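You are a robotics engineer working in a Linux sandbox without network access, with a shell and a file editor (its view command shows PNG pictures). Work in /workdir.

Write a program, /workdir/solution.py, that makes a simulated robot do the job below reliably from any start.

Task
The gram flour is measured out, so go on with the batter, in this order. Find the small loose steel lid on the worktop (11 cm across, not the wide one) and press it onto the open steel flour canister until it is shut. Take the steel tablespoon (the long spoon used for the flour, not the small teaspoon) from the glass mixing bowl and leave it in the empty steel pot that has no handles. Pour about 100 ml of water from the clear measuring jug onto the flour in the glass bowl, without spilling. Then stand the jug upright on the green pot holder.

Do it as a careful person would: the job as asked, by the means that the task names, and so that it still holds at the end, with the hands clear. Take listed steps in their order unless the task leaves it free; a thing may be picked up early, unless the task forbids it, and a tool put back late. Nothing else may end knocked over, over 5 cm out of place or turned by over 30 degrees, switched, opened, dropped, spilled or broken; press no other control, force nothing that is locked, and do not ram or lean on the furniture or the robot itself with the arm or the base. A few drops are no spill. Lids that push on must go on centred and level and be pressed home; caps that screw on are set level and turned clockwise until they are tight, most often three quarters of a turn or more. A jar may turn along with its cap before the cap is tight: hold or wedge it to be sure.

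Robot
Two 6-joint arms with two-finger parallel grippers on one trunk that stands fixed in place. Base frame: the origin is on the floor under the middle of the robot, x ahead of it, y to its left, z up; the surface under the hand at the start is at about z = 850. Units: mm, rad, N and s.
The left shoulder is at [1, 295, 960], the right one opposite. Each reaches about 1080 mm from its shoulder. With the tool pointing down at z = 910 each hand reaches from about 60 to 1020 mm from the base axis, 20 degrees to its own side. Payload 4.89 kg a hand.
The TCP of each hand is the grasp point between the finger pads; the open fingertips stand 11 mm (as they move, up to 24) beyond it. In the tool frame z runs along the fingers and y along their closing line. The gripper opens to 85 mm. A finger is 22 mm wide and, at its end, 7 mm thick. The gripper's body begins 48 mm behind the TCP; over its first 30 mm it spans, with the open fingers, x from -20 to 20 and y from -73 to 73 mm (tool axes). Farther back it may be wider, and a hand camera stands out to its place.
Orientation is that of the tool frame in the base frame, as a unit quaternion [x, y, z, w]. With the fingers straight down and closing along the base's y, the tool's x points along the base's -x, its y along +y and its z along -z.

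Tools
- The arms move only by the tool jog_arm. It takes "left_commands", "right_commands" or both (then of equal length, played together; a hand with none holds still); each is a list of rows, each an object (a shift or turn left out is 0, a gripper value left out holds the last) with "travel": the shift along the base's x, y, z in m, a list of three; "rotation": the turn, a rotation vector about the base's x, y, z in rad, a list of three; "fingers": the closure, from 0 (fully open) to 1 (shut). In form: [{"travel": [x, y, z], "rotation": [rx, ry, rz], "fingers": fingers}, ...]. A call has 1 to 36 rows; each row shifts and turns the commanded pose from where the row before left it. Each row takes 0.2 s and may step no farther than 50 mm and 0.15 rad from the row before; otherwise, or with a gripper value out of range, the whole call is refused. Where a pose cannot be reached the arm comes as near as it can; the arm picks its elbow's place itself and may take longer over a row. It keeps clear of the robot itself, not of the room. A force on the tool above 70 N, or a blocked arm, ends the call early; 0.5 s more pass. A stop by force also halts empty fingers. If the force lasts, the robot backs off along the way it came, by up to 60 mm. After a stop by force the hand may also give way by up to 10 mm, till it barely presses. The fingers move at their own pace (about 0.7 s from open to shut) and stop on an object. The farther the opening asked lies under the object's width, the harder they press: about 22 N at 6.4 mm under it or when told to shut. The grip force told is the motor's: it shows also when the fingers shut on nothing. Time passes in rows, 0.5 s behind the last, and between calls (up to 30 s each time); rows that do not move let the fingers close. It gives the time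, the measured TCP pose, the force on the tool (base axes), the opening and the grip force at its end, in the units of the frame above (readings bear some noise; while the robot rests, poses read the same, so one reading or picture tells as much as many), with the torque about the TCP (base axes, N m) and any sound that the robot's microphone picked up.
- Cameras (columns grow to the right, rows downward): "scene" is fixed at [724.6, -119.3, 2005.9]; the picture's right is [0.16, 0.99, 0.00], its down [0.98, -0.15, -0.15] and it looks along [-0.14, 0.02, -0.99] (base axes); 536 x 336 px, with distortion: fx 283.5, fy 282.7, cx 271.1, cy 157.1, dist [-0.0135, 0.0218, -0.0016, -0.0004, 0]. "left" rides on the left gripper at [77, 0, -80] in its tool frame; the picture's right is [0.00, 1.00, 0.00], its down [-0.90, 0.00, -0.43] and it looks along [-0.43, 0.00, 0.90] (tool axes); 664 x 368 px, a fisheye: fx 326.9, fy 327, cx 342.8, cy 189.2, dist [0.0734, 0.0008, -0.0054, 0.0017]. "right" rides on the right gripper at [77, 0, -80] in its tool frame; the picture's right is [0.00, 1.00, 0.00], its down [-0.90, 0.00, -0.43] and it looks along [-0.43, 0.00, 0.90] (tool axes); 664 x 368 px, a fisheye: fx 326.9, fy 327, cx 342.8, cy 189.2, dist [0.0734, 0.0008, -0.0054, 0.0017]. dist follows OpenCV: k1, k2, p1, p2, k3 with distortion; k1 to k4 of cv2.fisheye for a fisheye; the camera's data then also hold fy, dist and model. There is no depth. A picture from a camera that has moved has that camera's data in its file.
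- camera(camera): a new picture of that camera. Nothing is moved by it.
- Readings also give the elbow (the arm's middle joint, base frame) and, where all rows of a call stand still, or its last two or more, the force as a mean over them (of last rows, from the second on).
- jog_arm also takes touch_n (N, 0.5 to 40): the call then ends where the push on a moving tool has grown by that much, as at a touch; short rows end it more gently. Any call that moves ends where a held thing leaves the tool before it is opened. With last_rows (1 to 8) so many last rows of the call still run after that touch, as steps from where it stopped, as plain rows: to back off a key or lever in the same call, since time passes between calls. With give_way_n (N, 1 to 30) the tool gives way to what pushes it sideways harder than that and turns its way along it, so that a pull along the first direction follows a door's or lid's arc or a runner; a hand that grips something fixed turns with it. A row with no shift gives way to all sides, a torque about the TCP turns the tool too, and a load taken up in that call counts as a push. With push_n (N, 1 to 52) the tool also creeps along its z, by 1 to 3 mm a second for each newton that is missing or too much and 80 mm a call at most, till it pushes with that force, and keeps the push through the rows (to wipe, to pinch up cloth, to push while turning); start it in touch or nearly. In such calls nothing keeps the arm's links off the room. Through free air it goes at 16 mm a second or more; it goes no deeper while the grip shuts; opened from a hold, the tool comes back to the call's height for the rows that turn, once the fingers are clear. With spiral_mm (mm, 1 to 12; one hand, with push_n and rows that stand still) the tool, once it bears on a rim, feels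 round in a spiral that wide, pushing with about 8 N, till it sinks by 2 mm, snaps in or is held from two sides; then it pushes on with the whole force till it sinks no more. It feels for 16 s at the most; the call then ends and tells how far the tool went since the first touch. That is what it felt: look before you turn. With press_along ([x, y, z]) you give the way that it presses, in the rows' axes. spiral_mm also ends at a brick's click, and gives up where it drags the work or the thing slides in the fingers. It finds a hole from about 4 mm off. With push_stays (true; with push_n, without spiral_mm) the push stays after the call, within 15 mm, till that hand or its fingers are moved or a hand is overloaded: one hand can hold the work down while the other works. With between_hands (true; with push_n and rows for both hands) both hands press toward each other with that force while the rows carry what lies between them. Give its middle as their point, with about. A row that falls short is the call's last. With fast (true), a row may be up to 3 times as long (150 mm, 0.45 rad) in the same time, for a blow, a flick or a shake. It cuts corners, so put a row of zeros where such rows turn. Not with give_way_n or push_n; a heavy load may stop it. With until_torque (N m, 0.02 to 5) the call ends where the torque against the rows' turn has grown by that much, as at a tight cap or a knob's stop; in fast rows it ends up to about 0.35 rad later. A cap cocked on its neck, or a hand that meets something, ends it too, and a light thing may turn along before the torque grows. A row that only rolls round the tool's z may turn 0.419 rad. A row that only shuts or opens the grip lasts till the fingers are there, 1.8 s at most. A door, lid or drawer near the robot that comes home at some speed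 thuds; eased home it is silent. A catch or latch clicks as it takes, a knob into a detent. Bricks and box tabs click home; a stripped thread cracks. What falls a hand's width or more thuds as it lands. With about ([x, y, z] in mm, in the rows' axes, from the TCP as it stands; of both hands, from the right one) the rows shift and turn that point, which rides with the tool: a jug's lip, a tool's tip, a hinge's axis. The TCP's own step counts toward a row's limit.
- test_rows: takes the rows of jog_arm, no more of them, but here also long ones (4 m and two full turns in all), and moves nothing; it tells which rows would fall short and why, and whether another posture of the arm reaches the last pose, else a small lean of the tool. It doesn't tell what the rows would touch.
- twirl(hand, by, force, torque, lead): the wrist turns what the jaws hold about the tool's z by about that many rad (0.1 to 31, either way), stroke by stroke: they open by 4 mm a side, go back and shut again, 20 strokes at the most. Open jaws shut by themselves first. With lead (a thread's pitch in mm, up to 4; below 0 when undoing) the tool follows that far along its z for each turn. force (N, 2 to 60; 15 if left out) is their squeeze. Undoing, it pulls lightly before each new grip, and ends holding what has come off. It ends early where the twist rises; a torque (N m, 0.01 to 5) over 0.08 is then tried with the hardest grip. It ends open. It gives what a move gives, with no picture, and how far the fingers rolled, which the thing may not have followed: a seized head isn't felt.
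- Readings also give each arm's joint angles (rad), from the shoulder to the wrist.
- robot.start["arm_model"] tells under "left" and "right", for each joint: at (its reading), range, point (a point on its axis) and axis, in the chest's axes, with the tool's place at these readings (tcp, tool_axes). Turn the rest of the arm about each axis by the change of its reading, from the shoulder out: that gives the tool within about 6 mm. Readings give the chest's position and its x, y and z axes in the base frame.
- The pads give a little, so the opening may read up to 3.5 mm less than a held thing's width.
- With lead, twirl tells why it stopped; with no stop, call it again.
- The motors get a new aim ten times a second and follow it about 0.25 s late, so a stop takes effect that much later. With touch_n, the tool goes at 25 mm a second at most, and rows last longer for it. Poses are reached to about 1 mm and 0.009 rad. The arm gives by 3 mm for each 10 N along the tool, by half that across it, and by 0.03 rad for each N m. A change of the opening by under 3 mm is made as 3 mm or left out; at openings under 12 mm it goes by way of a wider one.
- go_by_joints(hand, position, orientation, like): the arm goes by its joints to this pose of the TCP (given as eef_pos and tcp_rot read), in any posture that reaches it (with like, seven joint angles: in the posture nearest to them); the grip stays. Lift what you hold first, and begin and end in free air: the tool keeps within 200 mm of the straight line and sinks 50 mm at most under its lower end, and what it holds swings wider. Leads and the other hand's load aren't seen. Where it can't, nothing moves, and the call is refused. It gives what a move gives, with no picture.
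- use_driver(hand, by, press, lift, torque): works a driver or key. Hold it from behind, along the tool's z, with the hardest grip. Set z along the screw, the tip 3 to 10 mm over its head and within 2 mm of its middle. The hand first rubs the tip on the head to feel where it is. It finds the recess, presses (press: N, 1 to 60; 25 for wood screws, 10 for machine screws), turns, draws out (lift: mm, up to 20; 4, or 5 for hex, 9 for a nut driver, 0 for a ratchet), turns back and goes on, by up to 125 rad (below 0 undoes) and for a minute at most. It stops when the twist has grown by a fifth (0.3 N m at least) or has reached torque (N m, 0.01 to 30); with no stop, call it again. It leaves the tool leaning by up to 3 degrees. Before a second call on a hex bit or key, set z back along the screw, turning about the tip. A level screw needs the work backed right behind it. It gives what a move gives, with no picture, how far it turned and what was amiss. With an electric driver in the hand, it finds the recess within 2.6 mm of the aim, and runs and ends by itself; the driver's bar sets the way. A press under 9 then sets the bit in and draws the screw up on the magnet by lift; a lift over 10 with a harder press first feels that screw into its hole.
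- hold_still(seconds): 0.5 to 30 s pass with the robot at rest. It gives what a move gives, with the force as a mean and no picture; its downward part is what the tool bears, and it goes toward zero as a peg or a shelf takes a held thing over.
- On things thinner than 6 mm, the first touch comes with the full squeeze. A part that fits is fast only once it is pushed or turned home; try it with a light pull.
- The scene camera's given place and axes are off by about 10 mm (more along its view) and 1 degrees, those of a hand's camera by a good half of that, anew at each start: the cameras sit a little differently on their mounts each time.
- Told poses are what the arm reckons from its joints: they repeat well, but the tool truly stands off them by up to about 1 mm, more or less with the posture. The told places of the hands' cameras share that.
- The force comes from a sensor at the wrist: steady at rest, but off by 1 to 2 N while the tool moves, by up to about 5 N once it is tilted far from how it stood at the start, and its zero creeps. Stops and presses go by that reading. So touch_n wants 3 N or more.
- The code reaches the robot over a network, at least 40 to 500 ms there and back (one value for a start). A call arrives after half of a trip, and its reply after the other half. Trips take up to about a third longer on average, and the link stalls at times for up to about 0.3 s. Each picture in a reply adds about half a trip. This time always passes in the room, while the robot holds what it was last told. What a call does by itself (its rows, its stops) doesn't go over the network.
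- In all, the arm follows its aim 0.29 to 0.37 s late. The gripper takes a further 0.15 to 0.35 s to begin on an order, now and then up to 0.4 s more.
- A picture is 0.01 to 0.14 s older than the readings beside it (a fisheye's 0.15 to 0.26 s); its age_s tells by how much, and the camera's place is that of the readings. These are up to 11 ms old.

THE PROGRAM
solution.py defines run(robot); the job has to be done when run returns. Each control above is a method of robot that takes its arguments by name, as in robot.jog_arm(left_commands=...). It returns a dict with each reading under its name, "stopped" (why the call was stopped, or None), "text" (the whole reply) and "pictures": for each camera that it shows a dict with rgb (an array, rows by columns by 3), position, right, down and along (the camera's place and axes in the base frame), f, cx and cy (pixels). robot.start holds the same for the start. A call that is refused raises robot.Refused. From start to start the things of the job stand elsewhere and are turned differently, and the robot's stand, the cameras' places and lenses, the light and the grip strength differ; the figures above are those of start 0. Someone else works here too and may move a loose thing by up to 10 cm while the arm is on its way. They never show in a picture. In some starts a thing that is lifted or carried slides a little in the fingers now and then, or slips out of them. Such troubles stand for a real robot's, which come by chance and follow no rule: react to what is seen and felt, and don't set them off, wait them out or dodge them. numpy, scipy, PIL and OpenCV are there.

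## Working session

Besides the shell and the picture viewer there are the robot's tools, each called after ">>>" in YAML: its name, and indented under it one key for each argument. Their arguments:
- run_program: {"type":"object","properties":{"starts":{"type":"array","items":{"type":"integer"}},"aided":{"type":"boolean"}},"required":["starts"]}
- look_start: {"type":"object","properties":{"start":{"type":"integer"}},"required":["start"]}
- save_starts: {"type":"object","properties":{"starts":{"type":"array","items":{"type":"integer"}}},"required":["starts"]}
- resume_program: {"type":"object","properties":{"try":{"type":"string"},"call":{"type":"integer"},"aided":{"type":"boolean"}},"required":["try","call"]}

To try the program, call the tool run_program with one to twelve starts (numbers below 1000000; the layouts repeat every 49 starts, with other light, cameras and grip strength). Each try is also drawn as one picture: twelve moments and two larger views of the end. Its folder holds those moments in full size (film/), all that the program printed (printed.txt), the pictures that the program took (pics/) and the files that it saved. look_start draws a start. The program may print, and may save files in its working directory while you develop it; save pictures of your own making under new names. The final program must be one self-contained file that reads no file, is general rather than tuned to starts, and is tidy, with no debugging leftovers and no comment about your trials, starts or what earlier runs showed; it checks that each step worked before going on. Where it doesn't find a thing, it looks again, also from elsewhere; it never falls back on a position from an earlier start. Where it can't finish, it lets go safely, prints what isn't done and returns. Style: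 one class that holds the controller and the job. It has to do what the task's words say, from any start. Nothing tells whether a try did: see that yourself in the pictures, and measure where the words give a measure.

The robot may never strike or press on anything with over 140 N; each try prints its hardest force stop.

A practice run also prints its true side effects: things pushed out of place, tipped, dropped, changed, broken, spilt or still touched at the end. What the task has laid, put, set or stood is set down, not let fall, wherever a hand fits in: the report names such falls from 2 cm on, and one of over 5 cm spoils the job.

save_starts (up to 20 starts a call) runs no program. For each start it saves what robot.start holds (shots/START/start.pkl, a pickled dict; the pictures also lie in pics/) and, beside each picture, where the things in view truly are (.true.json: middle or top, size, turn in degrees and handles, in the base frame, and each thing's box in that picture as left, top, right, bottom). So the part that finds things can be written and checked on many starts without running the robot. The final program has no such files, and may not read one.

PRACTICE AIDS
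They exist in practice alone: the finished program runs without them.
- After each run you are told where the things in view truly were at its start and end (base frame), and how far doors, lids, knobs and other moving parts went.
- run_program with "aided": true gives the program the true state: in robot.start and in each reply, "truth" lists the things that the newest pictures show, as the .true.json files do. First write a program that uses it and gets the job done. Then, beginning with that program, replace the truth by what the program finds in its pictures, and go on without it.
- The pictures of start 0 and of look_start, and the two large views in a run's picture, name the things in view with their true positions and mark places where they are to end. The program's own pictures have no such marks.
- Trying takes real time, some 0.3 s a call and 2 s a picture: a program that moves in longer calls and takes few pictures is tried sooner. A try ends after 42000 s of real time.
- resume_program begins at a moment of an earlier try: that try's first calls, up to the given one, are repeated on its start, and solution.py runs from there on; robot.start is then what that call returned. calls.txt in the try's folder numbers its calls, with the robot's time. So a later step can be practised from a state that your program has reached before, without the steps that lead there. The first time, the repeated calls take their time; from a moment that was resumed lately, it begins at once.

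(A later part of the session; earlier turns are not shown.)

```bash
cd /workdir/dev; sed -n 480,850p main.py
```

```text
# Planning grips

def lid_hands(side, centre, tilt=0.0, standoff=0.0):
    """Both hands' poses on the lid: the right one on that side, the left one opposite and raised by tilt."""
    Q = turned(np.cross(Z, heading(side)), tilt)
    return {hand: (centre + Q @ ((LID_GRIP[0] + standoff) * heading(way) + LID_GRIP[1] * Z), Q @ leaning(way, LID_LEAN))
            for hand, way in (("right", side), ("left", side + 180))}


def lid_course(side, lid, canister, standoff):
    """The hands' poses at the corners of the lid's way to the canister."""
    rim = canister + HEIGHT["canister"] * Z
    return [lid_hands(side, *place, standoff) for place in
            ((lid + 150 * Z, 0), (lid, 0), (lid + 150 * Z, 0), (rim + 100 * Z, 0), (rim, LID_TILT), (rim, 0))]


def lid_sides(lid, canister):
    """The sides from which the right hand may take the lid, best first: clear of the canister and in reach."""
    balls = np.array([(0, sign * y, z, r) for sign in (-1, 1) for y, z, r in ((56, -40, 20), (54, -70, 20), (42, 0, 12))]
                     + [(0, 0, -100, 43), (77, 0, -88, 30), (45, 0, -100, 28)])

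    def merit(side):
        room = min((apart((p + balls[:, :3] @ R.T).T, canister) - 52 - balls[:, 3]).min()
                   for standoff in (0, 8) for p, R in lid_hands(side, lid, 0, standoff).values())
        reach = min(leeway(hand, [poses[hand] for poses in lid_course(side, lid, canister, 0)]) for hand in HANDS)
        return min(30, room, 2 * reach + 12) - 0.05 * abs(side + 70)

    return sorted(range(-180, 20, 3), key=merit, reverse=True)


def rim_pinch(angle, lean, sign, height):
    """A grip on the jug's wall, in the jug's frame: so far round from the spout, leaning along the wall."""
    out = heading(angle)
    along = sign * np.cross(Z, out)
    back = unit(Z + 0.09 * out) * np.cos(np.radians(lean)) + along * np.sin(np.radians(lean))
    return 56 * out + height * Z, frame(-back, along)


def holding(grip, foot, way):
    """The tool's pose for that grip on an upright jug."""
    return on_jug(grip[0], foot, way), turned(Z, way) @ grip[1]


def tipping(grip, bowl, tilt):
    """The tool's pose for that grip with the jug tilted so far; its lip is over the flour before any water runs."""
    forward = heading(POUR_WAY)
    Q = turned(np.cross(Z, forward), tilt) @ turned(Z, POUR_WAY)
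    short, height = (np.interp(tilt, (28, 38, 48, 60, 70), values)
                     for values in ((70, 35, 10, 10, 10), (228, 185, 150, 128, 115)))
    lip = bowl - 10 * forward - short * X + height * Z
    return lip + Q @ (grip[0] - JUG_LIP), Q @ grip[1]


def tilt_that_keeps(ml):
    """The tool's tilt at which the jug keeps so much water."""
    return 57.7 + (412 - ml) / 21.8


def jug_course(foot, way, goal, turn, u):
    """The jug's foot and bearing part of the way to a goal; it turns mostly once it has left its place."""
    return foot + u * (goal - foot), way + u * u * turn


def plan_jug_carry(foot, way, goal, turns, others):
    """An upright grip and one of these turns that keep the arm in reach and the handle off the other things."""
    def merit(plan):
        grip, turn = plan
        course = [jug_course(foot, way, goal, turn, u) for u in np.linspace(0, 1, 11)]
        poses = [raised(holding(grip, *place), 30) for place in course]
        bulk = np.array([p + R @ part - place[0] for (p, R), place in zip(poses, course)
                         for part in ((107, 0, -90), (0, 73, -60), (0, -73, -60))])
        room = min(apart(base - 100 * heading(spout), other) - radius
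                   for base, spout in course[1:] for other, radius in others)
        return (10 * min(20, leeway("right", [backed(poses[0], 40)] + poses) - 10) + 5 * min(25, room)
                + bulk[:, 1].min() - 0.3 * bulk[:, 0].max() - 0.2 * abs(turn))

    grips = [rim_pinch(side * angle, 0, sign, 110) for angle in (65, 90, 115, 140) for side in (-1, 1) for sign in (-1, 1)]
    return max(((grip, turn) for grip in grips for turn in turns), key=merit)


class Cook:
    """Drives the two arms and does the job."""

    def __init__(self, robot):
        self.robot = robot
        self.state = dict(robot.start)
        self.aim = {hand: self.pose(hand) for hand in HANDS}
        self.mount = {camera: np.zeros(6) for camera in HANDS + ("scene",)}
        self.scene = None
        self.at = {}  # where each thing was last seen
        self.spout = 0.0  # the bearing of the jug's spout
        self.pinch = 0.0  # the opening at which the fingers closed on the jug's wall
        # The lid between the hands: each hand's side, the lid's middle and tilt, and the trim of each hand's aim.
        self.sides, self.lid, self.trim, self.rest_force = {}, None, {}, 0.0

    def work(self):
        steps = [(self.close_canister, "press the lid onto the canister"),
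                 (self.move_spoon, "leave the tablespoon in the pot"),
                 (self.pour_water, "pour 100 ml of water onto the flour"),
                 (self.stand_jug, "stand the jug on the pot holder")]
        for done, (step, _) in enumerate(steps):
            try:
                step()
            except (RuntimeError, self.robot.Refused) as trouble:
                print(f"Stopped: {trouble}. Not done: {'; '.join(task for _, task in steps[done:])}.")
                with suppress(self.robot.Refused):
                    self.let_go()
                break
        with suppress(self.robot.Refused):
            self.park(*HANDS)

    # Readings and motion

    def pose(self, hand):
        return (np.array(self.state[hand + "_eef_pos"], float),
                Rotation.from_quat(self.state[hand + "_tcp_rot"]).as_matrix())

    def force(self, hand):
        return np.array(self.state[hand + "_force"], float)

    def width(self):
        return self.state["right_gripper_width"]

    def holds(self):
        """Whether something is pinched in the right hand."""
        return 1.5 < self.width() < 25 and self.state["right_grip_force"] > 5

    def rows(self, paths):
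        """The commands that take the hands from where they are aimed through these poses."""
        return {hand + "_commands": [{"travel": ((p - p0) / 1000).tolist(), "rotation": rotvec(R @ R0.T).tolist()}
                                     for (p0, R0), (p, R) in zip([self.aim[hand]] + path, path)]
                for hand, path in paths.items()}

    def play(self, paths, fingers=None, **options):
        """Runs the hands through these poses, one to a row. Gives the reason if they did not get there."""
        stop = None
        while not stop and any(paths.values()):
            lead = shares(max(rows_between(self.aim[hand], path[0], 49, 0.145) for hand, path in paths.items()))
            paths = {hand: straight(self.aim[hand], path[0], lead) + path[1:] for hand, path in paths.items()}
            commands = self.rows({hand: path[:36] for hand, path in paths.items()})
            if fingers is not None:
                for rows in commands.values():
                    rows[0]["fingers"] = fingers
            self.state.update(self.robot.jog_arm(**commands, **options))
            stop = self.state["stopped"]
            for hand, path in paths.items():
                self.aim[hand], paths[hand] = path[:36][-1], path[36:]
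                gap = np.linalg.norm(self.pose(hand)[0] - self.aim[hand][0]) - 0.6 * np.linalg.norm(self.force(hand))
                if self.state["stopped"] or gap > 4:
                    self.aim[hand] = self.pose(hand)
                if gap > 15 and not stop and not paths[hand]:
                    stop = "out of reach"
        return stop

    def move(self, goals, step=35.0, rest=0, **options):
        """Moves the hands straight to these poses, by so many mm a row."""
        parts = shares(max(rows_between(self.aim[hand], goal, step, 0.1) for hand, goal in goals.items()), rest=rest)
        return self.play({hand: straight(self.aim[hand], goal, parts) for hand, goal in goals.items()}, **options)

    def shift(self, hand, by, **options):
        return self.move({hand: (self.aim[hand][0] + by, self.aim[hand][1])}, **options)

    def settle(self, goals):
        """Moves to these poses in free air and takes out what the arms are off by."""
        self.move(goals, step=25, rest=1)
        self.aim.update({hand: self.pose(hand) for hand in goals})
        self.move(goals, rest=1)

    def travel(self, goals, fingers=None):
        """Takes the hands to these poses, high over the things on the worktop."""
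        count = 1
        for hand, goal in goals.items():
            path = [self.aim[hand]] + sweep(hand, self.aim[hand], goal, 20)
            turn = max(np.linalg.norm(rotvec(b[1] @ a[1].T)) for a, b in zip(path, path[1:]))
            count = max(count, 20 * turn / 0.13, np.linalg.norm(goal[0] - path[0][0]) / 45)
        stop = self.play({hand: sweep(hand, self.aim[hand], goal, count) + [goal] * 2
                          for hand, goal in goals.items()}, fingers)
        self.aim.update({hand: self.pose(hand) for hand in goals})
        return stop

    def grip(self, hand, fingers):
        self.play({hand: [self.aim[hand]] * 3}, fingers)

    def withdraw(self, *hands):
        """Draws the hands back along their fingers till they are over everything on the worktop."""
        self.aim.update({hand: self.pose(hand) for hand in hands})
        goals = {hand: backed(self.aim[hand], np.clip(TOP + 230 - self.aim[hand][0][2], 0, 230)) for hand in hands}
        for _ in range(3):
            if not self.move(goals, step=15):
                return

    def park(self, *hands, aside=420.0):
        if min(self.pose(hand)[0][2] for hand in hands) < TOP + 175:
            self.withdraw(*hands)
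        self.travel({hand: (np.array([410.0, aside if hand == "left" else -aside, TOP + 470]), leaning(180, 0))
                     for hand in hands}, 0.0)

    def carry_along(self, path):
        """Takes what the right hand holds through these poses. False if it was lost or met something."""
        for _ in range(4):
            stop = self.play({"right": path})
            if not stop or "left the tool" not in stop or not self.holds():
                return not stop and self.holds()
            path = path[np.argmin([rows_between(self.aim["right"], pose, 50, 0.15) for pose in path]):]
        return False

    def carry(self, goal, step, rest=0):
        parts = shares(rows_between(self.aim["right"], goal, step, 0.07), ease=True, rest=rest)
        return self.carry_along(straight(self.aim["right"], goal, parts))

    def set_down(self, height, fingers, touches=1):
        """Lowers the right hand toward that height till what it holds touches, then opens it and draws it back."""
        low = (at_height(self.aim["right"][0], height), self.aim["right"][1])
        for _ in range(touches):
            if not (self.holds() and self.move({"right": low}, step=3, touch_n=4)):
                break
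        self.grip("right", fingers)
        self.withdraw("right")

    def let_go(self):
        """Puts down whatever is still held."""
        if self.lid is not None:
            self.put_lid_back()
        elif self.holds():
            self.set_down(TOP + 25, 0.5)

    # Looking

    def view(self, camera):
        self.state.update(self.robot.camera(camera=camera))
        return remounted(make_view(self.state["pictures"][camera]), self.mount[camera])

    def look(self, hand, target, distance, side=0.0, slant=GAZE):
        """A view of the target, from a side counted from that of the hand's shoulder."""
        pose = viewpoint(hand, target, distance, side, slant)
        if pose is not None:
            self.travel({hand: pose}, 0.0)
        return self.view(hand)

    def survey(self, aside=230.0):
        self.park(*HANDS, aside=aside)
        self.scene = self.view("scene")
        self.park(*HANDS)

    def watch(self, name, hand, guess, side=0.0):
        """Looks for a thing near a guess till it is seen twice in one place. Gives that place or None."""
        for looks in range(5):
            distance = 300 if name in ("lid", "canister", "pot") else 340
            view = self.look(hand, guess + 0.7 * HEIGHT[name] * Z, distance, side, 25 if guess[0] > 650 else GAZE)
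            place = spot(name, [view], guess)
            if place is None or (looks and apart(place, guess) < 5):
                return place
            guess = place
        return None

    def find(self, name, hand):
        """Finds a thing where it was last seen, or else where the scene camera suggests."""
        for attempt, (aside, side) in enumerate(((230, 0), (230, -40), (480, 40))):
            if attempt or self.scene is None:
                self.survey(aside)
            guesses = [self.at[name]] if name in self.at else []
            guesses += [place for _, place in candidates([self.scene], name, (680, 30, TOP), 480, 3.0, 3)]
            for guess in guesses:
                place = self.watch(name, hand, guess, side)
                if place is not None:
                    self.at[name] = place
                    return place
        raise RuntimeError(f"the {name} was not found")

    def calibrate(self, hand):
        """Learns how the hand's camera sits by looking at the canister's rim from several sides."""
        for attempt in range(3):
            canister = self.find("canister", hand)
            views = [self.look(hand, canister + HEIGHT["canister"] * Z, distance + 15 * attempt, side, slant)
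                     for distance, side, slant in ((300, 0, 15), (180, -90, 27), (170, 0, 32), (180, 90, 27))]
            mount = fit_mount(views, canister)
            if mount is not None:
                self.mount[hand] = mount
                return
            del self.at["canister"]
        raise RuntimeError(f"the {hand} camera could not be calibrated")

    # The lid. It is wider than a gripper opens, so each hand's two fingertips bear on one side of it.

    def close_canister(self):
        self.calibrate("right")
        self.park("right")
        self.calibrate("left")
        for _ in range(5):
            if self.take_lid() and self.seat_lid():
                self.press_lid()
                return
            self.put_lid_back()
            self.park("right")
        raise RuntimeError("the lid could not be set on the canister")

    def lid_hands(self, centre, tilt=0.0, standoff=0.0):
        return lid_hands(self.sides["right"], centre, tilt, standoff)

    def choose_sides(self, lid, canister):
        """Picks the best grip on the lid with which the arms stay clear of each other all the way."""
        sides = lid_sides(lid, canister)

        def clear(side):
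            course = lid_course(side, lid, canister, -4)
            paths = {hand: sweep(hand, self.aim[hand], course[0][hand], 12) + [poses[hand] for poses in course[1:]]
                     for hand in HANDS}
            return "would fall short" not in self.robot.test_rows(**self.rows(paths))["text"]

        side = next(filter(clear, sides[:25]), sides[0])
        self.sides = {"right": side, "left": side + 180}

    def steer_lid(self, course):
        """Runs the held lid through these places and tilts. False if the hands were stopped."""
        poses = [self.lid_hands(*place) for place in course]
        stop = self.play({hand: [(pose[hand][0] + self.trim[hand], pose[hand][1]) for pose in poses] for hand in HANDS})
        self.lid = course[-1]
        if stop:
            off = np.mean([self.pose(hand)[0] - poses[-1][hand][0] for hand in HANDS], axis=0)
            self.lid = (self.lid[0] + off, self.lid[1])
        return not stop

    def carry_lid(self, centre, tilt=0.0, step=1.0, rest=0):
        """Takes the lid straight there, going on after a stop only if it is still in the hands."""
        for _ in range(3):
            start, tilted = self.lid
            count = max(np.linalg.norm(centre - start), 1.2 * abs(tilt - tilted)) / step
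            if self.steer_lid([(start + u * (centre - start), tilted + u * (tilt - tilted))
                               for u in shares(count, rest=rest)]):
                return True
            if self.held_lid([self.view(hand) for hand in HANDS]) is None:
                break
        return False

    def squeeze_lid(self, newtons):
        for _ in range(4):
            lack = newtons - self.force("left") @ heading(self.sides["left"]) + self.rest_force
            if abs(lack) < 1.5:
                break
            for hand, side in self.sides.items():
                self.trim[hand] -= heading(side) * np.clip(lack / 4, -1.5, 1.5)
            if not self.steer_lid([self.lid] * 3):
                break

    def true_up_lid(self):
        """Takes out what the arms give under the squeeze, without changing it."""
        axis = heading(self.sides["right"])
        off = {hand: pose[0] - self.pose(hand)[0] for hand, pose in self.lid_hands(*self.lid).items()}
        for hand in HANDS:
            self.trim[hand] += off[hand] - axis * ((off[hand] - off["left"]) @ axis)
        return self.steer_lid([self.lid] * 4)

    def held_lid(self, views):
        """Where the lid is seen to be, if it sits between the fingers as it should; else None."""
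        centre, tilt = self.lid[0], self.lid[1] * np.cross(Z, heading(self.sides["right"]))
        seen = fit_lid(views, centre, tilt)
        if seen is None or apart(seen[0], centre) > 6 or abs(seen[0][2] - centre[2]) > 3.5:
            return None
        return seen[0] if np.linalg.norm(seen[1] - tilt) < 2.8 else None

    def take_lid(self):
        canister, lid = self.find("canister", "left"), self.find("lid", "left")
        self.choose_sides(lid, canister)
        axis = heading(self.sides["right"])
        self.travel(self.lid_hands(lid + 175 * Z, standoff=25), 0.0)
        self.settle(self.lid_hands(lid + 135 * Z, standoff=8))
        lid = spot("lid", [self.view(hand) for hand in HANDS], lid, 30)
        if lid is None or apart(lid, self.at["lid"]) > 5:
            return False
        if self.move(self.lid_hands(lid + 30 * Z, standoff=8), step=5, rest=1, touch_n=6):
```

```bash
cd /workdir/dev; sed -n 850,1190p main.py; cat tail.py; cat build.py; cat rep.sh
```

```text
        if self.move(self.lid_hands(lid + 30 * Z, standoff=8), step=5, rest=1, touch_n=6):
            return False
        self.settle(self.lid_hands(lid + 30 * Z, standoff=8))
        seen = fit_lid([self.view(hand) for hand in HANDS], lid)
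        if seen is None or np.linalg.norm(seen[0] - lid) > 5:
            return False
        lid = at_height(seen[0], TOP)
        if self.move(self.lid_hands(lid, standoff=8), step=4, touch_n=6):
            return False
        self.shift("left", 10 * axis, step=2.5, rest=2)
        self.rest_force = self.force("left") @ -axis
        self.lid = (at_height(self.pose("left")[0], TOP) + LID_GRIP[0] * axis, 0.0)
        self.move({"right": self.lid_hands(self.lid[0], standoff=1.5)["right"]}, step=2, rest=1)
        self.trim = {hand: self.aim[hand][0] - pose[0] for hand, pose in self.lid_hands(*self.lid).items()}
        self.squeeze_lid(6)
        if not self.carry_lid(self.lid[0] + 8 * Z, step=2, rest=1):
            return False
        self.squeeze_lid(15)
        self.true_up_lid()
        return self.held_lid([self.view(hand) for hand in HANDS]) is not None

    def aim_lid(self):
        """Holds the lid over the canister, where both are in view. Gives the aim that centres it on the rim."""
        for _ in range(4):
            if not self.carry_lid(self.at["canister"] + (HEIGHT["canister"] + 100) * Z, step=15, rest=3):
                return None
            views = [self.view(hand) for hand in HANDS]
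            lid, before = self.held_lid(views), self.at["canister"]
            rim, quality = fit_edges(
                lambda x: [(view, ring(at_height(x, TOP), RIMS["canister"][0], HEIGHT["canister"], side, 124))
                           for view, side in zip(views, (self.sides[hand] for hand in HANDS))],
                before[:2], (5, 5), line=True)
            canister = at_height(rim, TOP) if quality > 0.5 else spot("canister", views, before)
            if lid is None or canister is None:
                return None
            self.at["canister"] = canister
            if quality > 0.5 and apart(canister, before) < 4:
                return canister + HEIGHT["canister"] * Z + self.lid[0] - lid
        return None

    def hook_lid(self, rim):
        """Hooks the lid's low edge over the rim and levels it while drawing it along, so that the canister follows
        and stays centred. True if it then goes down freely till it is felt on its seat."""
        def hooked(drawn, tilt=LID_TILT, depth=3.5):
            return rim + drawn * heading(self.sides["left"]) + (52 * np.sin(np.radians(tilt)) - depth) * Z, tilt

        def load():
            return sum(self.force(hand)[2] for hand in HANDS)

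        if not (self.carry_lid(*hooked(-7, 0, -20), step=12) and self.carry_lid(*hooked(-7, depth=-6), step=2.5, rest=3)
                and self.true_up_lid()):
            return False
        free = load()
        levelling = [hooked(3 + 2.5 * u, LID_TILT * (1 - u), 3.5 + 1.5 * u) for u in shares(24)]
        if not (self.carry_lid(*hooked(-7), step=1.5) and self.carry_lid(*hooked(3), rest=1) and self.steer_lid(levelling)
                and self.carry_lid(*hooked(1, 0, 5), rest=3)):  # back again, in case the canister leant instead of sliding
            return False
        if load() > free + 4:
            return False
        return any(self.carry_lid(*hooked(1, 0, depth), rest=3) and load() > free + 3 for depth in (14, 15.5, 17))

    def seat_lid(self):
        """Sets the lid on the canister and lets go once it is seen to be down over the rim all round."""
        if not self.carry_lid(at_height(self.lid[0], TOP + HEIGHT["canister"] + 20), step=15):
            return False
        for _ in range(3):
            rim = self.aim_lid()
            if rim is None:
                return False
            if self.hook_lid(rim):
                seen = fit_lid([self.view(hand) for hand in HANDS], self.lid[0])
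                if seen is not None and seen[0][2] + 56 * np.radians(np.linalg.norm(seen[1])) < rim[2] - 3:
                    self.at["lid"] = at_height(seen[0], TOP)
                    self.release_lid()
                    return True
            self.at["canister"] = at_height(self.lid[0], TOP)
            if not self.carry_lid(self.lid[0] + 20 * Z, self.lid[1], step=1.5):
                break
        return False

    def release_lid(self):
        """Moves the hands apart, and then up over the canister."""
        self.aim.update({hand: self.pose(hand) for hand in HANDS})
        self.lid = None
        self.move({hand: (self.aim[hand][0] + 9 * heading(side), leaning(side, LID_LEAN))
                   for hand, side in self.sides.items()}, step=3)
        self.lift_hands()

    def lift_hands(self):
        self.move({hand: (at_height(p, max(p[2], TOP + 195)), R) for hand, (p, R) in self.aim.items()}, step=12)

    def put_lid_back(self):
        """Sets the lid down where it was taken from, if it is still in the hands, and draws them back."""
        if self.lid is None:
            self.lift_hands()
            return
        seen = fit_lid([self.view(hand) for hand in HANDS], self.lid[0])
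        if seen is not None and seen[0][2] > TOP + 3:
            sunk = self.lid[0][2] - seen[0][2]
            if apart(self.lid[0], self.at["lid"]) > 15:
                high = TOP + HEIGHT["canister"] + 25
                self.carry_lid(at_height(self.lid[0], max(self.lid[0][2], high)), step=10)
                self.carry_lid(at_height(self.at["lid"], high), step=12)
            self.carry_lid(at_height(self.lid[0], TOP + max(sunk, 0) + 1), step=8, rest=1)
        self.release_lid()

    def press_lid(self):
        """Presses the lid's middle with closed fingers till it snaps home or is felt to have sunk."""
        self.park("right")
        over = (self.at["lid"] + (HEIGHT["canister"] + 42) * Z, leaning(self.sides["left"], 0))
        self.move({"left": raised(over, 60)}, fingers=1.0)

        def feel():
            self.settle({"left": over})
            touched = self.shift("left", -22 * Z, step=3, touch_n=4)
            return self.pose("left")[0][2] if touched else None

        loose = now = feel()
        for newtons in (48, 52, 52):
            if now is None:
                break
            self.play({"left": [self.aim["left"]] * 12}, push_n=newtons)
            snapped = "snap" in self.state["text"]
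            self.aim["left"] = self.pose("left")
            self.shift("left", 35 * Z, step=8, rest=1)
            now = feel()
            if now is not None and now < TOP + HEIGHT["canister"] + 30 and (snapped or now < loose - 0.7):
                self.park("left")
                return
        raise RuntimeError("the lid did not go home")

    # The spoon

    def move_spoon(self):
        self.find("pot holder", "right")
        self.find("pot", "right")
        for _ in range(5):
            lean = self.take_spoon()
            if lean is not None and self.lay_spoon(lean):
                return
            self.let_go()
            self.withdraw("right")
        raise RuntimeError("the tablespoon could not be moved")

    def take_spoon(self):
        """Pinches the end of the handle by its edges and lifts it out. Gives the tool's lean, or None."""
        bowl = self.find("bowl", "right")
        views = [self.view("right")] + [self.look("right", bowl + 90 * Z, 270, side, 28) for side in (-45, 45)]
        handle = spot_handle(views, "bowl", bowl)
        if handle is None:
            return None

        def grasp(lean):
            along = heading(handle[3]) * np.cos(np.radians(handle[4])) + Z * np.sin(np.radians(handle[4]))
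            return backed((handle[:3] - 17 * along, leaning(handle[3], lean)), -3)

        def lifted(lean):
            p, R = grasp(lean)
            return [(p + out * heading(handle[3]) + up * Z, R) for out, up in ((12, 15), (45, 90), (130, 180))]

        lean = next((lean for lean in range(0, 30, 3)
                     if leeway("right", [backed(grasp(lean), 90), grasp(lean)] + lifted(lean)) > 5), 30)
        self.travel({"right": backed(grasp(lean), 90)}, 0.45)
        self.settle({"right": backed(grasp(lean), 90)})
        view = self.view("right")
        seen, quality = fit_handle([view], handle)
        if quality < 0.4 or apart(seen, handle) > 5:
            return None
        handle = fit_handle(views + [view], handle)[0]
        self.move({"right": backed(grasp(lean), 40)}, step=12)
        if self.move({"right": grasp(lean)}, step=5, touch_n=5):
            return None
        self.grip("right", 1.0)
        if self.holds() and all(self.carry(pose, step=step) for pose, step in zip(lifted(lean), (5, 15, 25))):
            return lean
        return None

    def lay_spoon(self, lean):
        """Stands the spoon's bowl in the pot with the handle over the rim, and checks that it stays there."""
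        for _ in range(4):
            pot = self.at["pot"]

            def merit(side):
                room = min(apart(pot + 110 * heading(side), self.at[name]) for name in ("canister", "pot holder"))
                return min(room, 150) - 0.1 * abs(wrapped(side - homeward("right", pot)))

            side = max(range(-180, 180, 10), key=merit)
            over = (pot + 97 * heading(side) + 280 * Z, leaning(side, lean - 10))
            self.travel({"right": over})
            self.settle({"right": over})
            seen = spot("pot", [self.view("right")], pot)
            if seen is not None and apart(seen, pot) < 4:
                break
            if seen is None:
                self.park_with_spoon()
                seen = self.watch("pot", "left", pot)
                self.park("left")
            self.at["pot"] = pot if seen is None else seen
        else:
            return False
        if not self.carry(raised(over, -115), step=20):
            return False
        self.set_down(over[0][2] - 195, 0.5)
        pot = self.find("pot", "right")
        views = [self.look("right", pot + 60 * heading(side) + 90 * Z, 240, wrapped(side - homeward("right", pot)) + turn, 25)
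                 for turn in (-35, 35)]
        return spot_handle(views, "pot", pot, side + np.arange(-45, 45, 1.5)) is not None

    def park_with_spoon(self):
        self.travel({"right": (np.array([500.0, -330.0, TOP + 350]), self.aim["right"][1])})

    # The jug

    def locate_jug(self):
        """Finds the standing jug and the way that its spout points. Gives the water in it in ml, or None."""
        for attempt in range(3):
            foot = self.find("jug", "right")
            views = [self.view("right")]
            views += [self.look("right", foot + 70 * Z, 300, side - 12 * attempt, 42) for side in (10, -55)]
            foot, way, quality = fit_jug(views, foot, spout_way(views, foot))
            if quality > 0.55:
                self.at["jug"], self.spout = at_height(foot, self.at["jug"][2]), wrapped(way)
                return water_in_jug(views[1:], self.at["jug"])
        raise RuntimeError("the jug was not seen clearly")

    def take_jug(self, grip):
        """Pinches the jug's wall. False if the jug is no longer there or the pinch is empty."""
        pose = holding(grip, self.at["jug"], self.spout)
        self.travel({"right": backed(pose, 130)}, 0.56)
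        self.settle({"right": backed(pose, 75)})
        foot, way, quality = fit_jug([self.view("right")], self.at["jug"], self.spout)
        if quality > 0.3 and apart(foot, self.at["jug"]) < 5 and not self.move({"right": pose}, step=6, touch_n=5):
            self.grip("right", 1.0)
            self.pinch = self.width()
            if self.holds():
                return True
            self.grip("right", 0.56)
        self.withdraw("right")
        return False

    def slack(self):
        """How much thinner the pinch has got, as it does when the jug's curved wall slides off the pads."""
        return max(self.pinch - self.width(), 0.0)

    def carry_jug(self, pose, step, rest=0):
        """False if the jug did not get there, or has slid too far to go on with it."""
        return self.carry(pose, step, rest) and self.slack() < SLACK

    def shift_jug(self, goal, turns, lift, onto=None):
        """Carries the jug upright to a place on the worktop, or onto the named thing, and stands it there."""
        foot, way = self.at["jug"], self.spout
        others = [(self.at[name], RIMS[name][-1]) for name in ("bowl", "pot")]
        grip, turn = plan_jug_carry(foot, way, goal, turns, others)
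        if not self.take_jug(grip):
            return
        course = [raised(holding(grip, *jug_course(foot, way, goal, turn, u)), lift)
                  for u in shares(max(abs(turn) / 4.5, apart(foot, goal) / 16), ease=True, rest=2)]
        if self.carry_jug(raised(holding(grip, foot, way), lift), 10) and self.carry_along(course):
            seen = spot(onto, [self.view("right")], self.at[onto]) if onto else None
            if seen is not None and apart(seen, goal) > 15:
                goal = at_height(seen, goal[2])
                self.carry(raised(holding(grip, goal, way + turn), lift), 12)
            if lift > 45:
                self.carry(raised(holding(grip, goal, way + turn), 45), 12)
            self.at["jug"] = goal
        self.set_down(self.at["jug"][2] + grip[0][2] - 3, 0.56, touches=2)

    def pour_water(self):
        """Brings the jug to where the arm can pour from, then pours in goes and reads the level after each."""
        bowl = self.find("bowl", "right")
        full, meant, extra = None, None, 0.0
        for _ in range(10):
            water = self.locate_jug()
            if water is None:
                continue
            full = water if full is None else full
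            if full - water > POUR_ML - 13:
                print(f"Poured about {full - water:.0f} ml.")
                return
            if meant is not None:
                extra, meant = extra + np.clip(water - meant, 0, 30), None
            stand, turn = bowl + [-150, -190, 0], wrapped(POUR_WAY - self.spout)
            if abs(turn) > 12 or apart(self.at["jug"], stand) > 25:
                self.shift_jug(stand, (turn, turn - np.copysign(360, turn)), 28)
            elif self.pour(bowl, tilt_that_keeps(full - POUR_ML - extra)):
                meant = full - POUR_ML
            else:
                bowl = self.find("bowl", "right")
        raise RuntimeError("the water could not be measured out")

    def pour(self, bowl, tilt):
        """Tips the jug so far over the bowl and stands it back. False if it was not tipped that far."""
        grip = rim_pinch(-153, 28, 1, 117)
        if not self.take_jug(grip):
            return False
        standing = holding(grip, self.at["jug"], self.spout)
        way = []

        def reach(pose, step, rest=0):
            way.append(pose)
            return self.carry_jug(pose, step, rest)

        def bowl_in_place():
            score, seen = candidates([self.view("right")], "bowl", bowl, 120, 1.25, 1)[0]
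            return score > 1.1 and apart(seen, bowl) < 22

        tipped = (reach(raised(standing, 115), 12) and reach(tipping(grip, bowl, 28), 16, rest=2) and bowl_in_place()
                  and reach(tipping(grip, bowl, 38), 16) and reach(tipping(grip, bowl, 48), 8, rest=1))
        if tipped:
            tilt -= self.slack()  # a jug that has slid hangs steeper
            tipped = self.carry_along([tipping(grip, bowl, 48 + u * (tilt - 48)) for u in shares(2 * (tilt - 48), rest=15)])
        else:
            way.pop()
        for pose in way[::-1]:
            if self.holds():
                self.carry(raised(pose, 0 if self.slack() < SLACK else 35), 16)
        if self.holds() and self.slack() < SLACK:
            self.carry(raised(standing, 45), 16)
        self.set_down(standing[0][2] - 3, 0.62, touches=2)
        return tipped

    def stand_jug(self):
        holder = self.find("pot holder", "right")
        for _ in range(4):
            self.shift_jug(holder + HEIGHT["pot holder"] * Z, range(-90, 91, 30), 110, "pot holder")
            holder = self.find("pot holder", "right")
            if apart(self.find("jug", "right"), holder) < 30:
                return
            self.locate_jug()
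        raise RuntimeError("the jug could not be stood on the pot holder")


def run(robot):
    Cook(robot).work()


# ---- dev logging ----
import builtins, pickle, sys, traceback, time
np.set_printoptions(precision=1, suppress=True, linewidth=200)
LOG, TRUTH, CUR = [], {}, {}
NAMES = {'lid': 'gram flour canister lid', 'canister': 'gram flour canister', 'pot': 'small steel pot', 'bowl': 'glass mixing bowl', 'spoon': 'steel tablespoon', 'jug': 'measuring jug', 'pot holder': 'pot holder'}
def note(*a): builtins.print('%5.0f' % CUR['c'].state['time_s'], *a, file=open('notes.txt', 'a'))
def short(v):
    if isinstance(v, (tuple, list)): return '(' + ' '.join(short(x) for x in v) + ')'
    if isinstance(v, np.ndarray): return str(v) if v.ndim == 1 else 'M'
    if isinstance(v, dict): return 'V'
    if isinstance(v, (float, np.floating)): return '%.2f' % v
    return str(v)[:30]
def true(n):
    t = TRUTH.get(NAMES[n]); return '' if not t else 'T%s y%d t%d' % ([int(x) for x in t['centre']], t['yaw'], t['tilt'])
class Spy:
    def __init__(s, r): s.r = r; s.start = r.start; s.Refused = r.Refused
    def see(s, reply):
        t = reply.get('truth') or []
        for t in (t['things'] if isinstance(t, dict) else t):
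            o = TRUTH.get(t['name']); TRUTH[t['name']] = t
            if o and t['name'] not in ('soup spoon', NAMES['lid'], NAMES['spoon'], NAMES['jug']) and np.linalg.norm(np.array(o['centre']) - t['centre']) > 3: note('MOVED', t['name'], o['centre'], t['centre'])
        who = '/'.join(f.name for f in traceback.extract_stack()[:-2] if f.name in TOPS)
        if reply.get('stopped'): note('STOP' if 'as much as' not in reply['stopped'] else 'touch', who, reply['stopped'][:62] if 'as much as' not in reply['stopped'] else '', 'z %.1f %.1f' % (reply['left_eef_pos'][2], reply['right_eef_pos'][2]), 'w%.1f' % reply['right_gripper_width'])
        x = [l for l in reply['text'].split('\n') if not l.startswith(('left', 'right', 'chest', 'time', 'stopped', 'taken', 'truth')) and l]
        if x: note('TEXT', who, str(x)[:200])
        return reply
    def jog_arm(s, **k): return s.see(s.r.jog_arm(**k))
    def test_rows(s, **k):
        r = s.r.test_rows(**k); note('test', r['text'][:150]); return r
    def camera(s, **k): return s.see(s.r.camera(**k))
    def __getattr__(s, n): return getattr(s.r, n)
TOPS = {n for n in dir(Cook) if n not in ('work', 'rows', 'play', 'move', 'shift', 'view', 'close_canister', 'move_spoon', 'steer_lid') and not n.startswith('_')}
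_view = Cook.view
def view(self, camera):
    v = _view(self, camera); p = self.state['pictures'][camera]
    who = '/'.join(f.name for f in traceback.extract_stack()[:-1] if f.name in TOPS)
    LOG.append(dict(tag=who, cam=camera, mount=self.mount[camera], at=dict(self.at), spout=self.spout, sides=dict(self.sides), lid=self.lid, pic={k: x for k, x in p.items() if k != 'rgb'}, truth=dict(TRUTH), read={k: x for k, x in self.state.items() if k not in ('pictures', 'truth', 'arm_model', 'text')}))
    v['n'] = len(LOG) - 1
    return v
Cook.view = view
_play = Cook.play
def play(self, paths, *a, **k):
    r = _play(self, paths, *a, **k)
    if self.lid is not None:
        ax = heading(self.sides['right']); B = np.array([ax, np.cross(Z, ax), Z]); c = self.lid[0]; q = self.state
        builtins.print('%5.0f' % q['time_s'], traceback.extract_stack()[-3].name[:9].ljust(9), 'z%.0f t%.1f' % (c[2], self.lid[1]), 'L', B @ (self.pose('left')[0] - c), 'R', B @ (self.pose('right')[0] - c), 'F', B @ self.force('left'), B @ self.force('right'), 'w', q['left_gripper_width'], q['right_gripper_width'], 'g', q['left_grip_force'], q['right_grip_force'], 'STOP' if r else '', file=open('lid.txt', 'a'))
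    if self.lid is None and self.holds(): builtins.print('%5.0f' % self.state['time_s'], '/'.join(f.name for f in traceback.extract_stack() if f.name in TOPS)[-40:], self.pose('right')[0], 'w', self.width(), 'F', self.force('right'), 'T', self.state['right_wrist_torque'], file=open('held.txt', 'a'))
    for h in paths:
        gap = np.linalg.norm(self.pose(h)[0] - paths[h][-1][0])
        if r in (None, 'out of reach') and gap > (8 if self.lid is None else 14) and 'push_n' not in k: note('SHORT', h, round(gap), '/'.join(f.name for f in traceback.extract_stack() if f.name in TOPS), paths[h][-1][0])
    return r
Cook.play = play
def spy(owner, name, thing=None, args=0):
    f = getattr(owner, name) if owner else globals()[name]
    def g(*a, **k):
        r = f(*a, **k); n = thing(a) if callable(thing) else thing
        note(' ' if not owner else '>', name, '#%d' % (len(LOG) - 1), short(a[bool(owner):bool(owner) + args]) if args else '', '=', short(r), true(n) if n else '', 'w%.1f' % CUR['c'].width() if owner and n in ('jug', 'spoon') else '', '')
        if name == 'take_lid': note('side', CUR['c'].sides['right'])
        return r
    setattr(owner, name, g) if owner else globals().__setitem__(name, g)
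spy(None, 'spot', lambda a: a[0], 1); spy(None, 'fit_mount'); spy(None, 'fit_lid', 'lid'); spy(None, 'spot_handle', 'spoon'); spy(None, 'water_in_jug'); spy(None, 'fit_jug', 'jug')
for n, t, k in (('take_lid', 'lid', 0), ('hook_lid', 'lid', 0), ('seat_lid', 'lid', 0), ('press_lid', 'lid', 0), ('take_spoon', 'spoon', 0), ('lay_spoon', 'spoon', 0), ('take_jug', 'jug', 0), ('shift_jug', 'jug', 1), ('pour', 'jug', 2), ('survey', None, 1)):
    if hasattr(Cook, n): spy(Cook, n, t, k)
def run(robot):
    c = CUR['c'] = Cook(Spy(robot))
    try: c.work()
    finally: pickle.dump(LOG, open('log.pkl', 'wb'))
import sys
s=open('/workdir/dev/main.py').read()
if 'final' not in sys.argv: s+=open('/workdir/dev/tail.py').read()
for a in sys.argv[1:]:
    if a=='lid': s+='\nCook.move_spoon = Cook.pour_water = Cook.stand_jug = lambda s: None\n'
    elif a.endswith('.py'): s+='\n'+open('/workdir/dev/'+a).read()
open('/workdir/solution.py','w').write(s); compile(s,'s','exec')
#!/bin/bash
# condensed report of a run
for d in $(ls -d /workdir/runs/$1_start* | sort -t t -k3 -n); do echo "== ${d##*/}: $(head -1 $d/printed.txt | cut -c1-120)"; grep -E "STOP|SHORT|MOVED|> (take_lid|hook_lid|seat_lid|take_spoon|lay_spoon|take_jug|pour) .*= (False|None)|= None|survey" $d/notes.txt | grep -vE "press_lid|shift_jug #|survey #0|MOVED gram" | sed -e 's/stopped in row//' -e 's/the held thing left the tool/LEFT/' | cut -c1-140 | head -${2:-12}; echo "   ml:" $(grep water_in $d/notes.txt | awk '{print int($5)}') "| tilt" $(grep "> pour " $d/notes.txt | sed 's/.*\] \([0-9.]*\)) = \(.\).*/\1\2/') "| jugs" $(grep -c "> shift_jug" $d/notes.txt); done
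```

```bash
cd /workdir/dev; cat x3.py; ls ../runs | tail -30; cat ../runs/032_start*/trials.txt | cut -c1-200 | head -60
```

```text
def close_canister(self):
    rng = np.random.default_rng(int(self.state['right_eef_pos'][0] * 10))
    self.calibrate("right"); self.park("right"); self.calibrate("left")
    k = 0
    def out(*a): builtins.print(*a, file=open('trials.txt', 'a'))
    def loads(): return np.array([self.force(h)[2] for h in HANDS])
    def can(): t = TRUTH[NAMES['canister']]; return t
    for j in range(5):
        if k >= 12: break
        if not self.take_lid(): self.put_lid_back(); self.park('right'); continue
        axis = heading(self.sides["right"]); across = np.cross(Z, axis)
        self.carry_lid(at_height(self.lid[0], TOP + 145), step=15)
        while k < 12:
            rim = self.aim_lid()
            if rim is None: out('AIM NONE', true('canister')); break
            d0, d1, g0, g1 = [(3.5, 5, 2, 8), (4.5, 4.5, 2, 8), (3.5, 5, 2, 12)][k % 3]
            err = rng.normal(size=3) * [0.8, 0.8, 0.6]; rim = rim + err[0] * axis + err[1] * across + err[2] * Z
            k += 1
            c0 = np.array(can()['centre']); zoff = TRUTH[NAMES['lid']]['centre'][2] - 9 - self.lid[0][2] + rim[2] - 975
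            def hooked(drawn, tilt=LID_TILT, depth=d0):
                return rim + drawn * heading(self.sides["left"]) + (52 * np.sin(np.radians(tilt)) - depth) * Z, tilt
            self.carry_lid(*hooked(-7, 0, -20), step=12); self.carry_lid(*hooked(-7, depth=-6), step=2.5, rest=3); self.true_up_lid()
            free = loads()
            def st():
                t = can(); l = TRUTH[NAMES['lid']]; rel = np.array(l['centre']) - t['centre']
                return '%4.1f %4.1f c%d/%.0f l%d' % (*(loads() - free), t['tilt'], -(np.array(t['centre']) - c0) @ axis, l['tilt'])
            self.carry_lid(*hooked(-7), step=1.5); self.carry_lid(*hooked(g0), rest=2)
            s = [st()]
            for u0, u1 in ((0, 1),):
                self.steer_lid([hooked(g0 + (g1 - g0) * u, LID_TILT * (1 - u), d0 + (d1 - d0) * u) for u in u0 + (u1 - u0) * shares(30, rest=2)])
                s.append(st())
            if (loads() - free).sum() > 4:
                self.carry_lid(*hooked(g1, -2, 1), step=.5, rest=3); s.append('ROCK ' + st())
            self.carry_lid(*hooked(-1, 0, d1), rest=3)
            ok = (loads() - free).sum() < 4
            s.append(st())
            out('V%d' % ((k - 1) % 3), 'OK  ' if ok else 'FAIL', 'dz%4.1f' % zoff, err[:2], ' | '.join(s))
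            if not ok: self.carry_lid(*hooked(-1, -3, -2), step=.7)
            self.at["canister"] = at_height(self.lid[0], TOP)
            self.carry_lid(self.lid[0] + 20 * Z, self.lid[1], step=1.5)
            if can()['centre'][2] > 916:
                out('LIFTED', true('canister')); self.carry_lid(self.lid[0] - 18 * Z, -3, step=1.5); self.carry_lid(self.lid[0] + 25 * Z, -3, step=1.5); out('  then', true('canister'))
        self.put_lid_back(); self.park('right')
Cook.close_canister = close_canister
029_start37
029_start39
029_start41
029_start42
029_start5
029_start6
030_start11
030_start20
030_start22
030_start30
030_start32
030_start36
030_start37
030_start44
030_start45
030_start46
030_start48
030_start9
031_start21
031_start32
031_start34
031_start36
031_start48
031_start9
032_start21
032_start27
032_start34
032_start36
032_start48
032_start9
V0 OK   dz-1.5 [0.1 0.7] -0.5 -0.6 c0/3 l9 | -2.2  1.3 c0/8 l0 | -2.9  1.8 c0/1 l0
V1 OK   dz-0.6 [-0.4  0.9] -0.8  0.6 c0/2 l8 | -2.5  3.0 c0/7 l3 | -4.1  3.5 c0/0 l3
V2 OK   dz-1.0 [ 0.4 -0.8]  0.4  0.0 c0/0 l9 |  0.1  0.1 c0/9 l1 |  0.0  0.1 c0/-1 l1
V0 OK   dz-1.6 [-1.1  0.3] -2.1  1.7 c0/3 l8 | -2.8  2.8 c0/8 l1 | -3.0  2.4 c0/2 l1
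V1 OK   dz-1.8 [-0.4 -0. ] -0.3  0.9 c0/1 l8 | -1.9  1.6 c0/7 l3 | -1.9  1.6 c0/0 l3
V2 OK   dz-1.2 [-1.4  1.2] -0.1 -0.5 c0/1 l8 | -1.4  0.0 c0/11 l1 | -0.6  0.8 c0/1 l1
V0 OK   dz-1.0 [ 1.1 -0.7] -0.2  0.3 c0/1 l9 | -1.0  1.3 c0/6 l2 | -2.6  2.0 c0/1 l7
AIM NONE T[432, 95, 912] y-157 t0
V1 OK   dz-0.6 [0.  0.2] -1.1  0.9 c0/2 l8 | -4.0  3.0 c0/9 l4 | -4.9  3.7 c0/1 l4
V2 OK   dz-0.9 [ 0.1 -1.3] -0.3  0.0 c0/2 l8 | -0.4  1.2 c0/11 l1 | -0.9  0.6 c0/1 l1
V0 OK   dz-1.5 [ 1.2 -1.2] -1.2  0.5 c0/0 l7 | -3.2  1.8 c0/7 l1 | -3.0  2.8 c0/-1 l1
V1 OK   dz-0.8 [0.7 0.1] -1.7  1.7 c0/0 l8 | -3.0  2.7 c0/6 l3 | -3.5  3.0 c0/-1 l3
V2 OK   dz-2.9 [-0.  -0.1]  0.8 -1.0 c0/1 l7 | -0.7  0.5 c0/11 l1 | -1.5  0.5 c0/0 l1
V0 OK   dz-1.2 [-0.6  0.3] -0.6  0.3 c0/2 l8 | -2.8  3.7 c0/7 l0 | -2.4  2.3 c0/1 l0
V1 OK   dz-0.5 [ 0.3 -0.1] -0.8  1.3 c0/1 l8 | -3.1  3.7 c0/6 l4 | -2.9  3.6 c0/0 l3
AIM NONE T[457, 70, 912] y-1 t0
V2 OK   dz-0.0 [2.  0.5]  0.0  0.2 c0/0 l9 | -3.3  2.6 c0/11 l0 | -2.3  2.3 c0/-0 l0
V0 OK   dz-1.2 [-1.1  1. ] -1.7  1.4 c0/1 l8 | -3.3  2.3 c0/6 l1 | -3.8  3.9 c0/0 l1
V1 OK   dz-0.5 [-0.5 -0.2] -0.6  0.9 c0/2 l9 | -4.5  4.8 c0/8 l4 | -4.6  4.5 c0/1 l4
AIM NONE T[457, 71, 912] y-1 t0
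V2 OK   dz 0.1 [-1.2  1.3] -0.7  0.4 c0/1 l8 | -2.3  2.2 c0/11 l0 | -2.8  2.4 c0/0 l0
V0 OK   dz 0.1 [-0.6 -0.4] -0.5  0.6 c0/2 l9 | -2.7  2.9 c0/8 l0 | -3.0  3.2 c0/1 l1
V1 OK   dz-1.1 [ 0.7 -0.9] -1.1  0.1 c0/1 l8 | -4.4  4.2 c0/7 l4 | -4.3  4.6 c0/-0 l4
AIM NONE T[456, 71, 912] y6 t0
V2 OK   dz-0.4 [ 1.  -0.7]  0.0 -0.1 c0/0 l8 | -2.3  2.3 c0/10 l1 | -2.2  2.0 c0/-0 l1
V0 OK   dz-0.8 [-0.6  0.3]  0.2 -0.3 c0/1 l9 | -2.2  2.5 c0/7 l0 | -2.2  2.3 c0/1 l0
V1 OK   dz-0.0 [-1.3 -1.4] -0.4  0.2 c0/2 l9 | -4.2  4.7 c0/7 l4 | -4.6  4.6 c0/1 l4
AIM NONE T[455, 71, 912] y6 t0
V2 OK   dz-0.3 [-0.   0.5] -0.4 -0.3 c0/0 l9 | -2.4  2.1 c0/9 l0 | -2.3  1.4 c0/-2 l0
V0 OK   dz-0.5 [-0.2  0.9]  0.2 -0.8 c0/2 l9 | -0.8  2.2 c0/8 l0 | -1.3  1.1 c0/-1 l0
V1 OK   dz 0.8 [-1.9 -0.2] -2.3  1.6 c0/5 l8 | -1.9  2.6 c0/10 l2 | -3.2  2.9 c0/2 l2
V2 OK   dz-1.0 [-0.2  0.9]  0.5 -1.2 c0/1 l9 | -0.8  0.7 c0/12 l1 | -0.4  0.6 c0/1 l1
V0 OK   dz 0.1 [-0.7  0.7] -0.6  0.1 c0/2 l9 | -1.5  2.5 c0/8 l1 | -1.8  2.5 c0/1 l1
V1 OK   dz-0.9 [ 0.3 -0.5]  0.1  0.3 c0/1 l9 | -0.7  1.4 c0/7 l1 |  0.3  0.2 c0/-1 l4
AIM NONE T[404, 104, 912] y68 t0
V0 OK   dz-0.5 [-0.7  0. ] -1.1  1.6 c0/4 l8 | -2.4  3.3 c0/10 l1 | -2.0  3.0 c0/2 l0
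V1 OK   dz-0.3 [ 0.3 -0.5] -0.7  0.6 c0/2 l8 | -2.3  2.7 c0/7 l3 | -2.0  2.8 c0/0 l3
AIM NONE T[433, 210, 912] y44 t0
V2 OK   dz-0.3 [ 0.8 -0.7] -0.8  0.8 c0/2 l9 | -2.8  2.3 c0/12 l1 | -2.9  2.3 c0/1 l1
V0 OK   dz-0.1 [0.1 0.1] -0.7  1.5 c0/2 l8 | -2.4  3.8 c0/9 l1 | -2.6  3.4 c0/2 l1
V1 OK   dz 0.5 [-0.5 -0.4]  0.1  0.3 c0/2 l8 | -2.8  3.1 c0/8 l3 | -2.1  2.6 c0/1 l3
AIM NONE T[430, 214, 912] y41 t0
V2 OK   dz 0.1 [-0.8  0.5] -1.2  0.5 c0/3 l8 | -3.9  3.3 c0/12 l1 | -3.0  2.6 c0/2 l0
V0 OK   dz-1.0 [0.8 0.5] -0.4  0.2 c0/1 l9 | -2.7  2.7 c0/6 l0 | -2.2  2.0 c0/1 l0
V1 OK   dz 0.7 [-0.8 -0.7]  0.2 -0.1 c0/4 l9 | -2.0  3.2 c0/9 l2 | -2.5  2.0 c0/3 l2
V2 OK   dz 0.4 [-1.1 -0.8]  0.4 -0.2 c0/3 l8 | -0.3  0.9 c0/13 l1 |  0.0  0.3 c0/3 l1
V0 OK   dz-1.5 [-1.3  1. ] -0.8  0.7 c0/4 l9 | -5.9  5.7 c0/5 l9 | -4.2  5.7 c0/5 l9
AIM NONE T[427, 222, 912] y43 t0
V0 OK   dz-1.6 [-1.5  0.7] -1.4  0.9 c0/6 l7 | -3.0  3.0 c0/12 l0 | -1.5  3.3 c0/4 l0
V1 OK   dz-1.2 [-0.2 -1.3] -0.6  0.0 c0/2 l9 | -2.3  2.1 c0/7 l2 | -3.2  3.0 c0/-0 l2
V2 OK   dz-1.2 [-0.6 -0.3]  0.4 -0.3 c0/2 l9 | -0.8  1.1 c0/11 l1 |  0.4  0.9 c0/1 l1
V0 OK   dz 0.1 [0.1 0.2] -2.0  0.4 c0/2 l8 | -2.7  2.8 c0/8 l1 | -4.5  3.0 c0/2 l1
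V1 OK   dz-1.2 [ 0.6 -0.6]  0.0  1.3 c0/1 l8 | -2.0  3.4 c0/5 l3 | -3.0  4.0 c0/-1 l3
V2 OK   dz-1.6 [-0.9 -1.7] -0.3 -0.4 c0/3 l9 | -1.1  1.1 c0/11 l1 | -1.5  1.6 c0/0 l1
V0 OK   dz-0.5 [0.8 0.1] -1.1  1.2 c0/1 l8 | -2.8  3.6 c0/6 l1 | -1.0  2.8 c0/0 l1
V1 OK   dz-2.3 [-0.5  0.1] -0.3  0.0 c0/2 l9 | -2.2  2.2 c0/7 l2 | -4.6  5.4 c0/-4 l5
AIM NONE T[434, 95, 912] y-135 t0
V0 OK   dz-1.1 [-1.   0.3] -0.5  0.7 c0/4 l8 | -4.1  3.9 c0/10 l2 | -3.8  2.7 c0/1 l0
V1 OK   dz-0.5 [0.2 0.1] -0.3  0.0 c0/1 l8 | -5.1  3.7 c0/6 l4 | -3.3  2.8 c0/-2 l4
AIM NONE T[542, 162, 912] y152 t0
```

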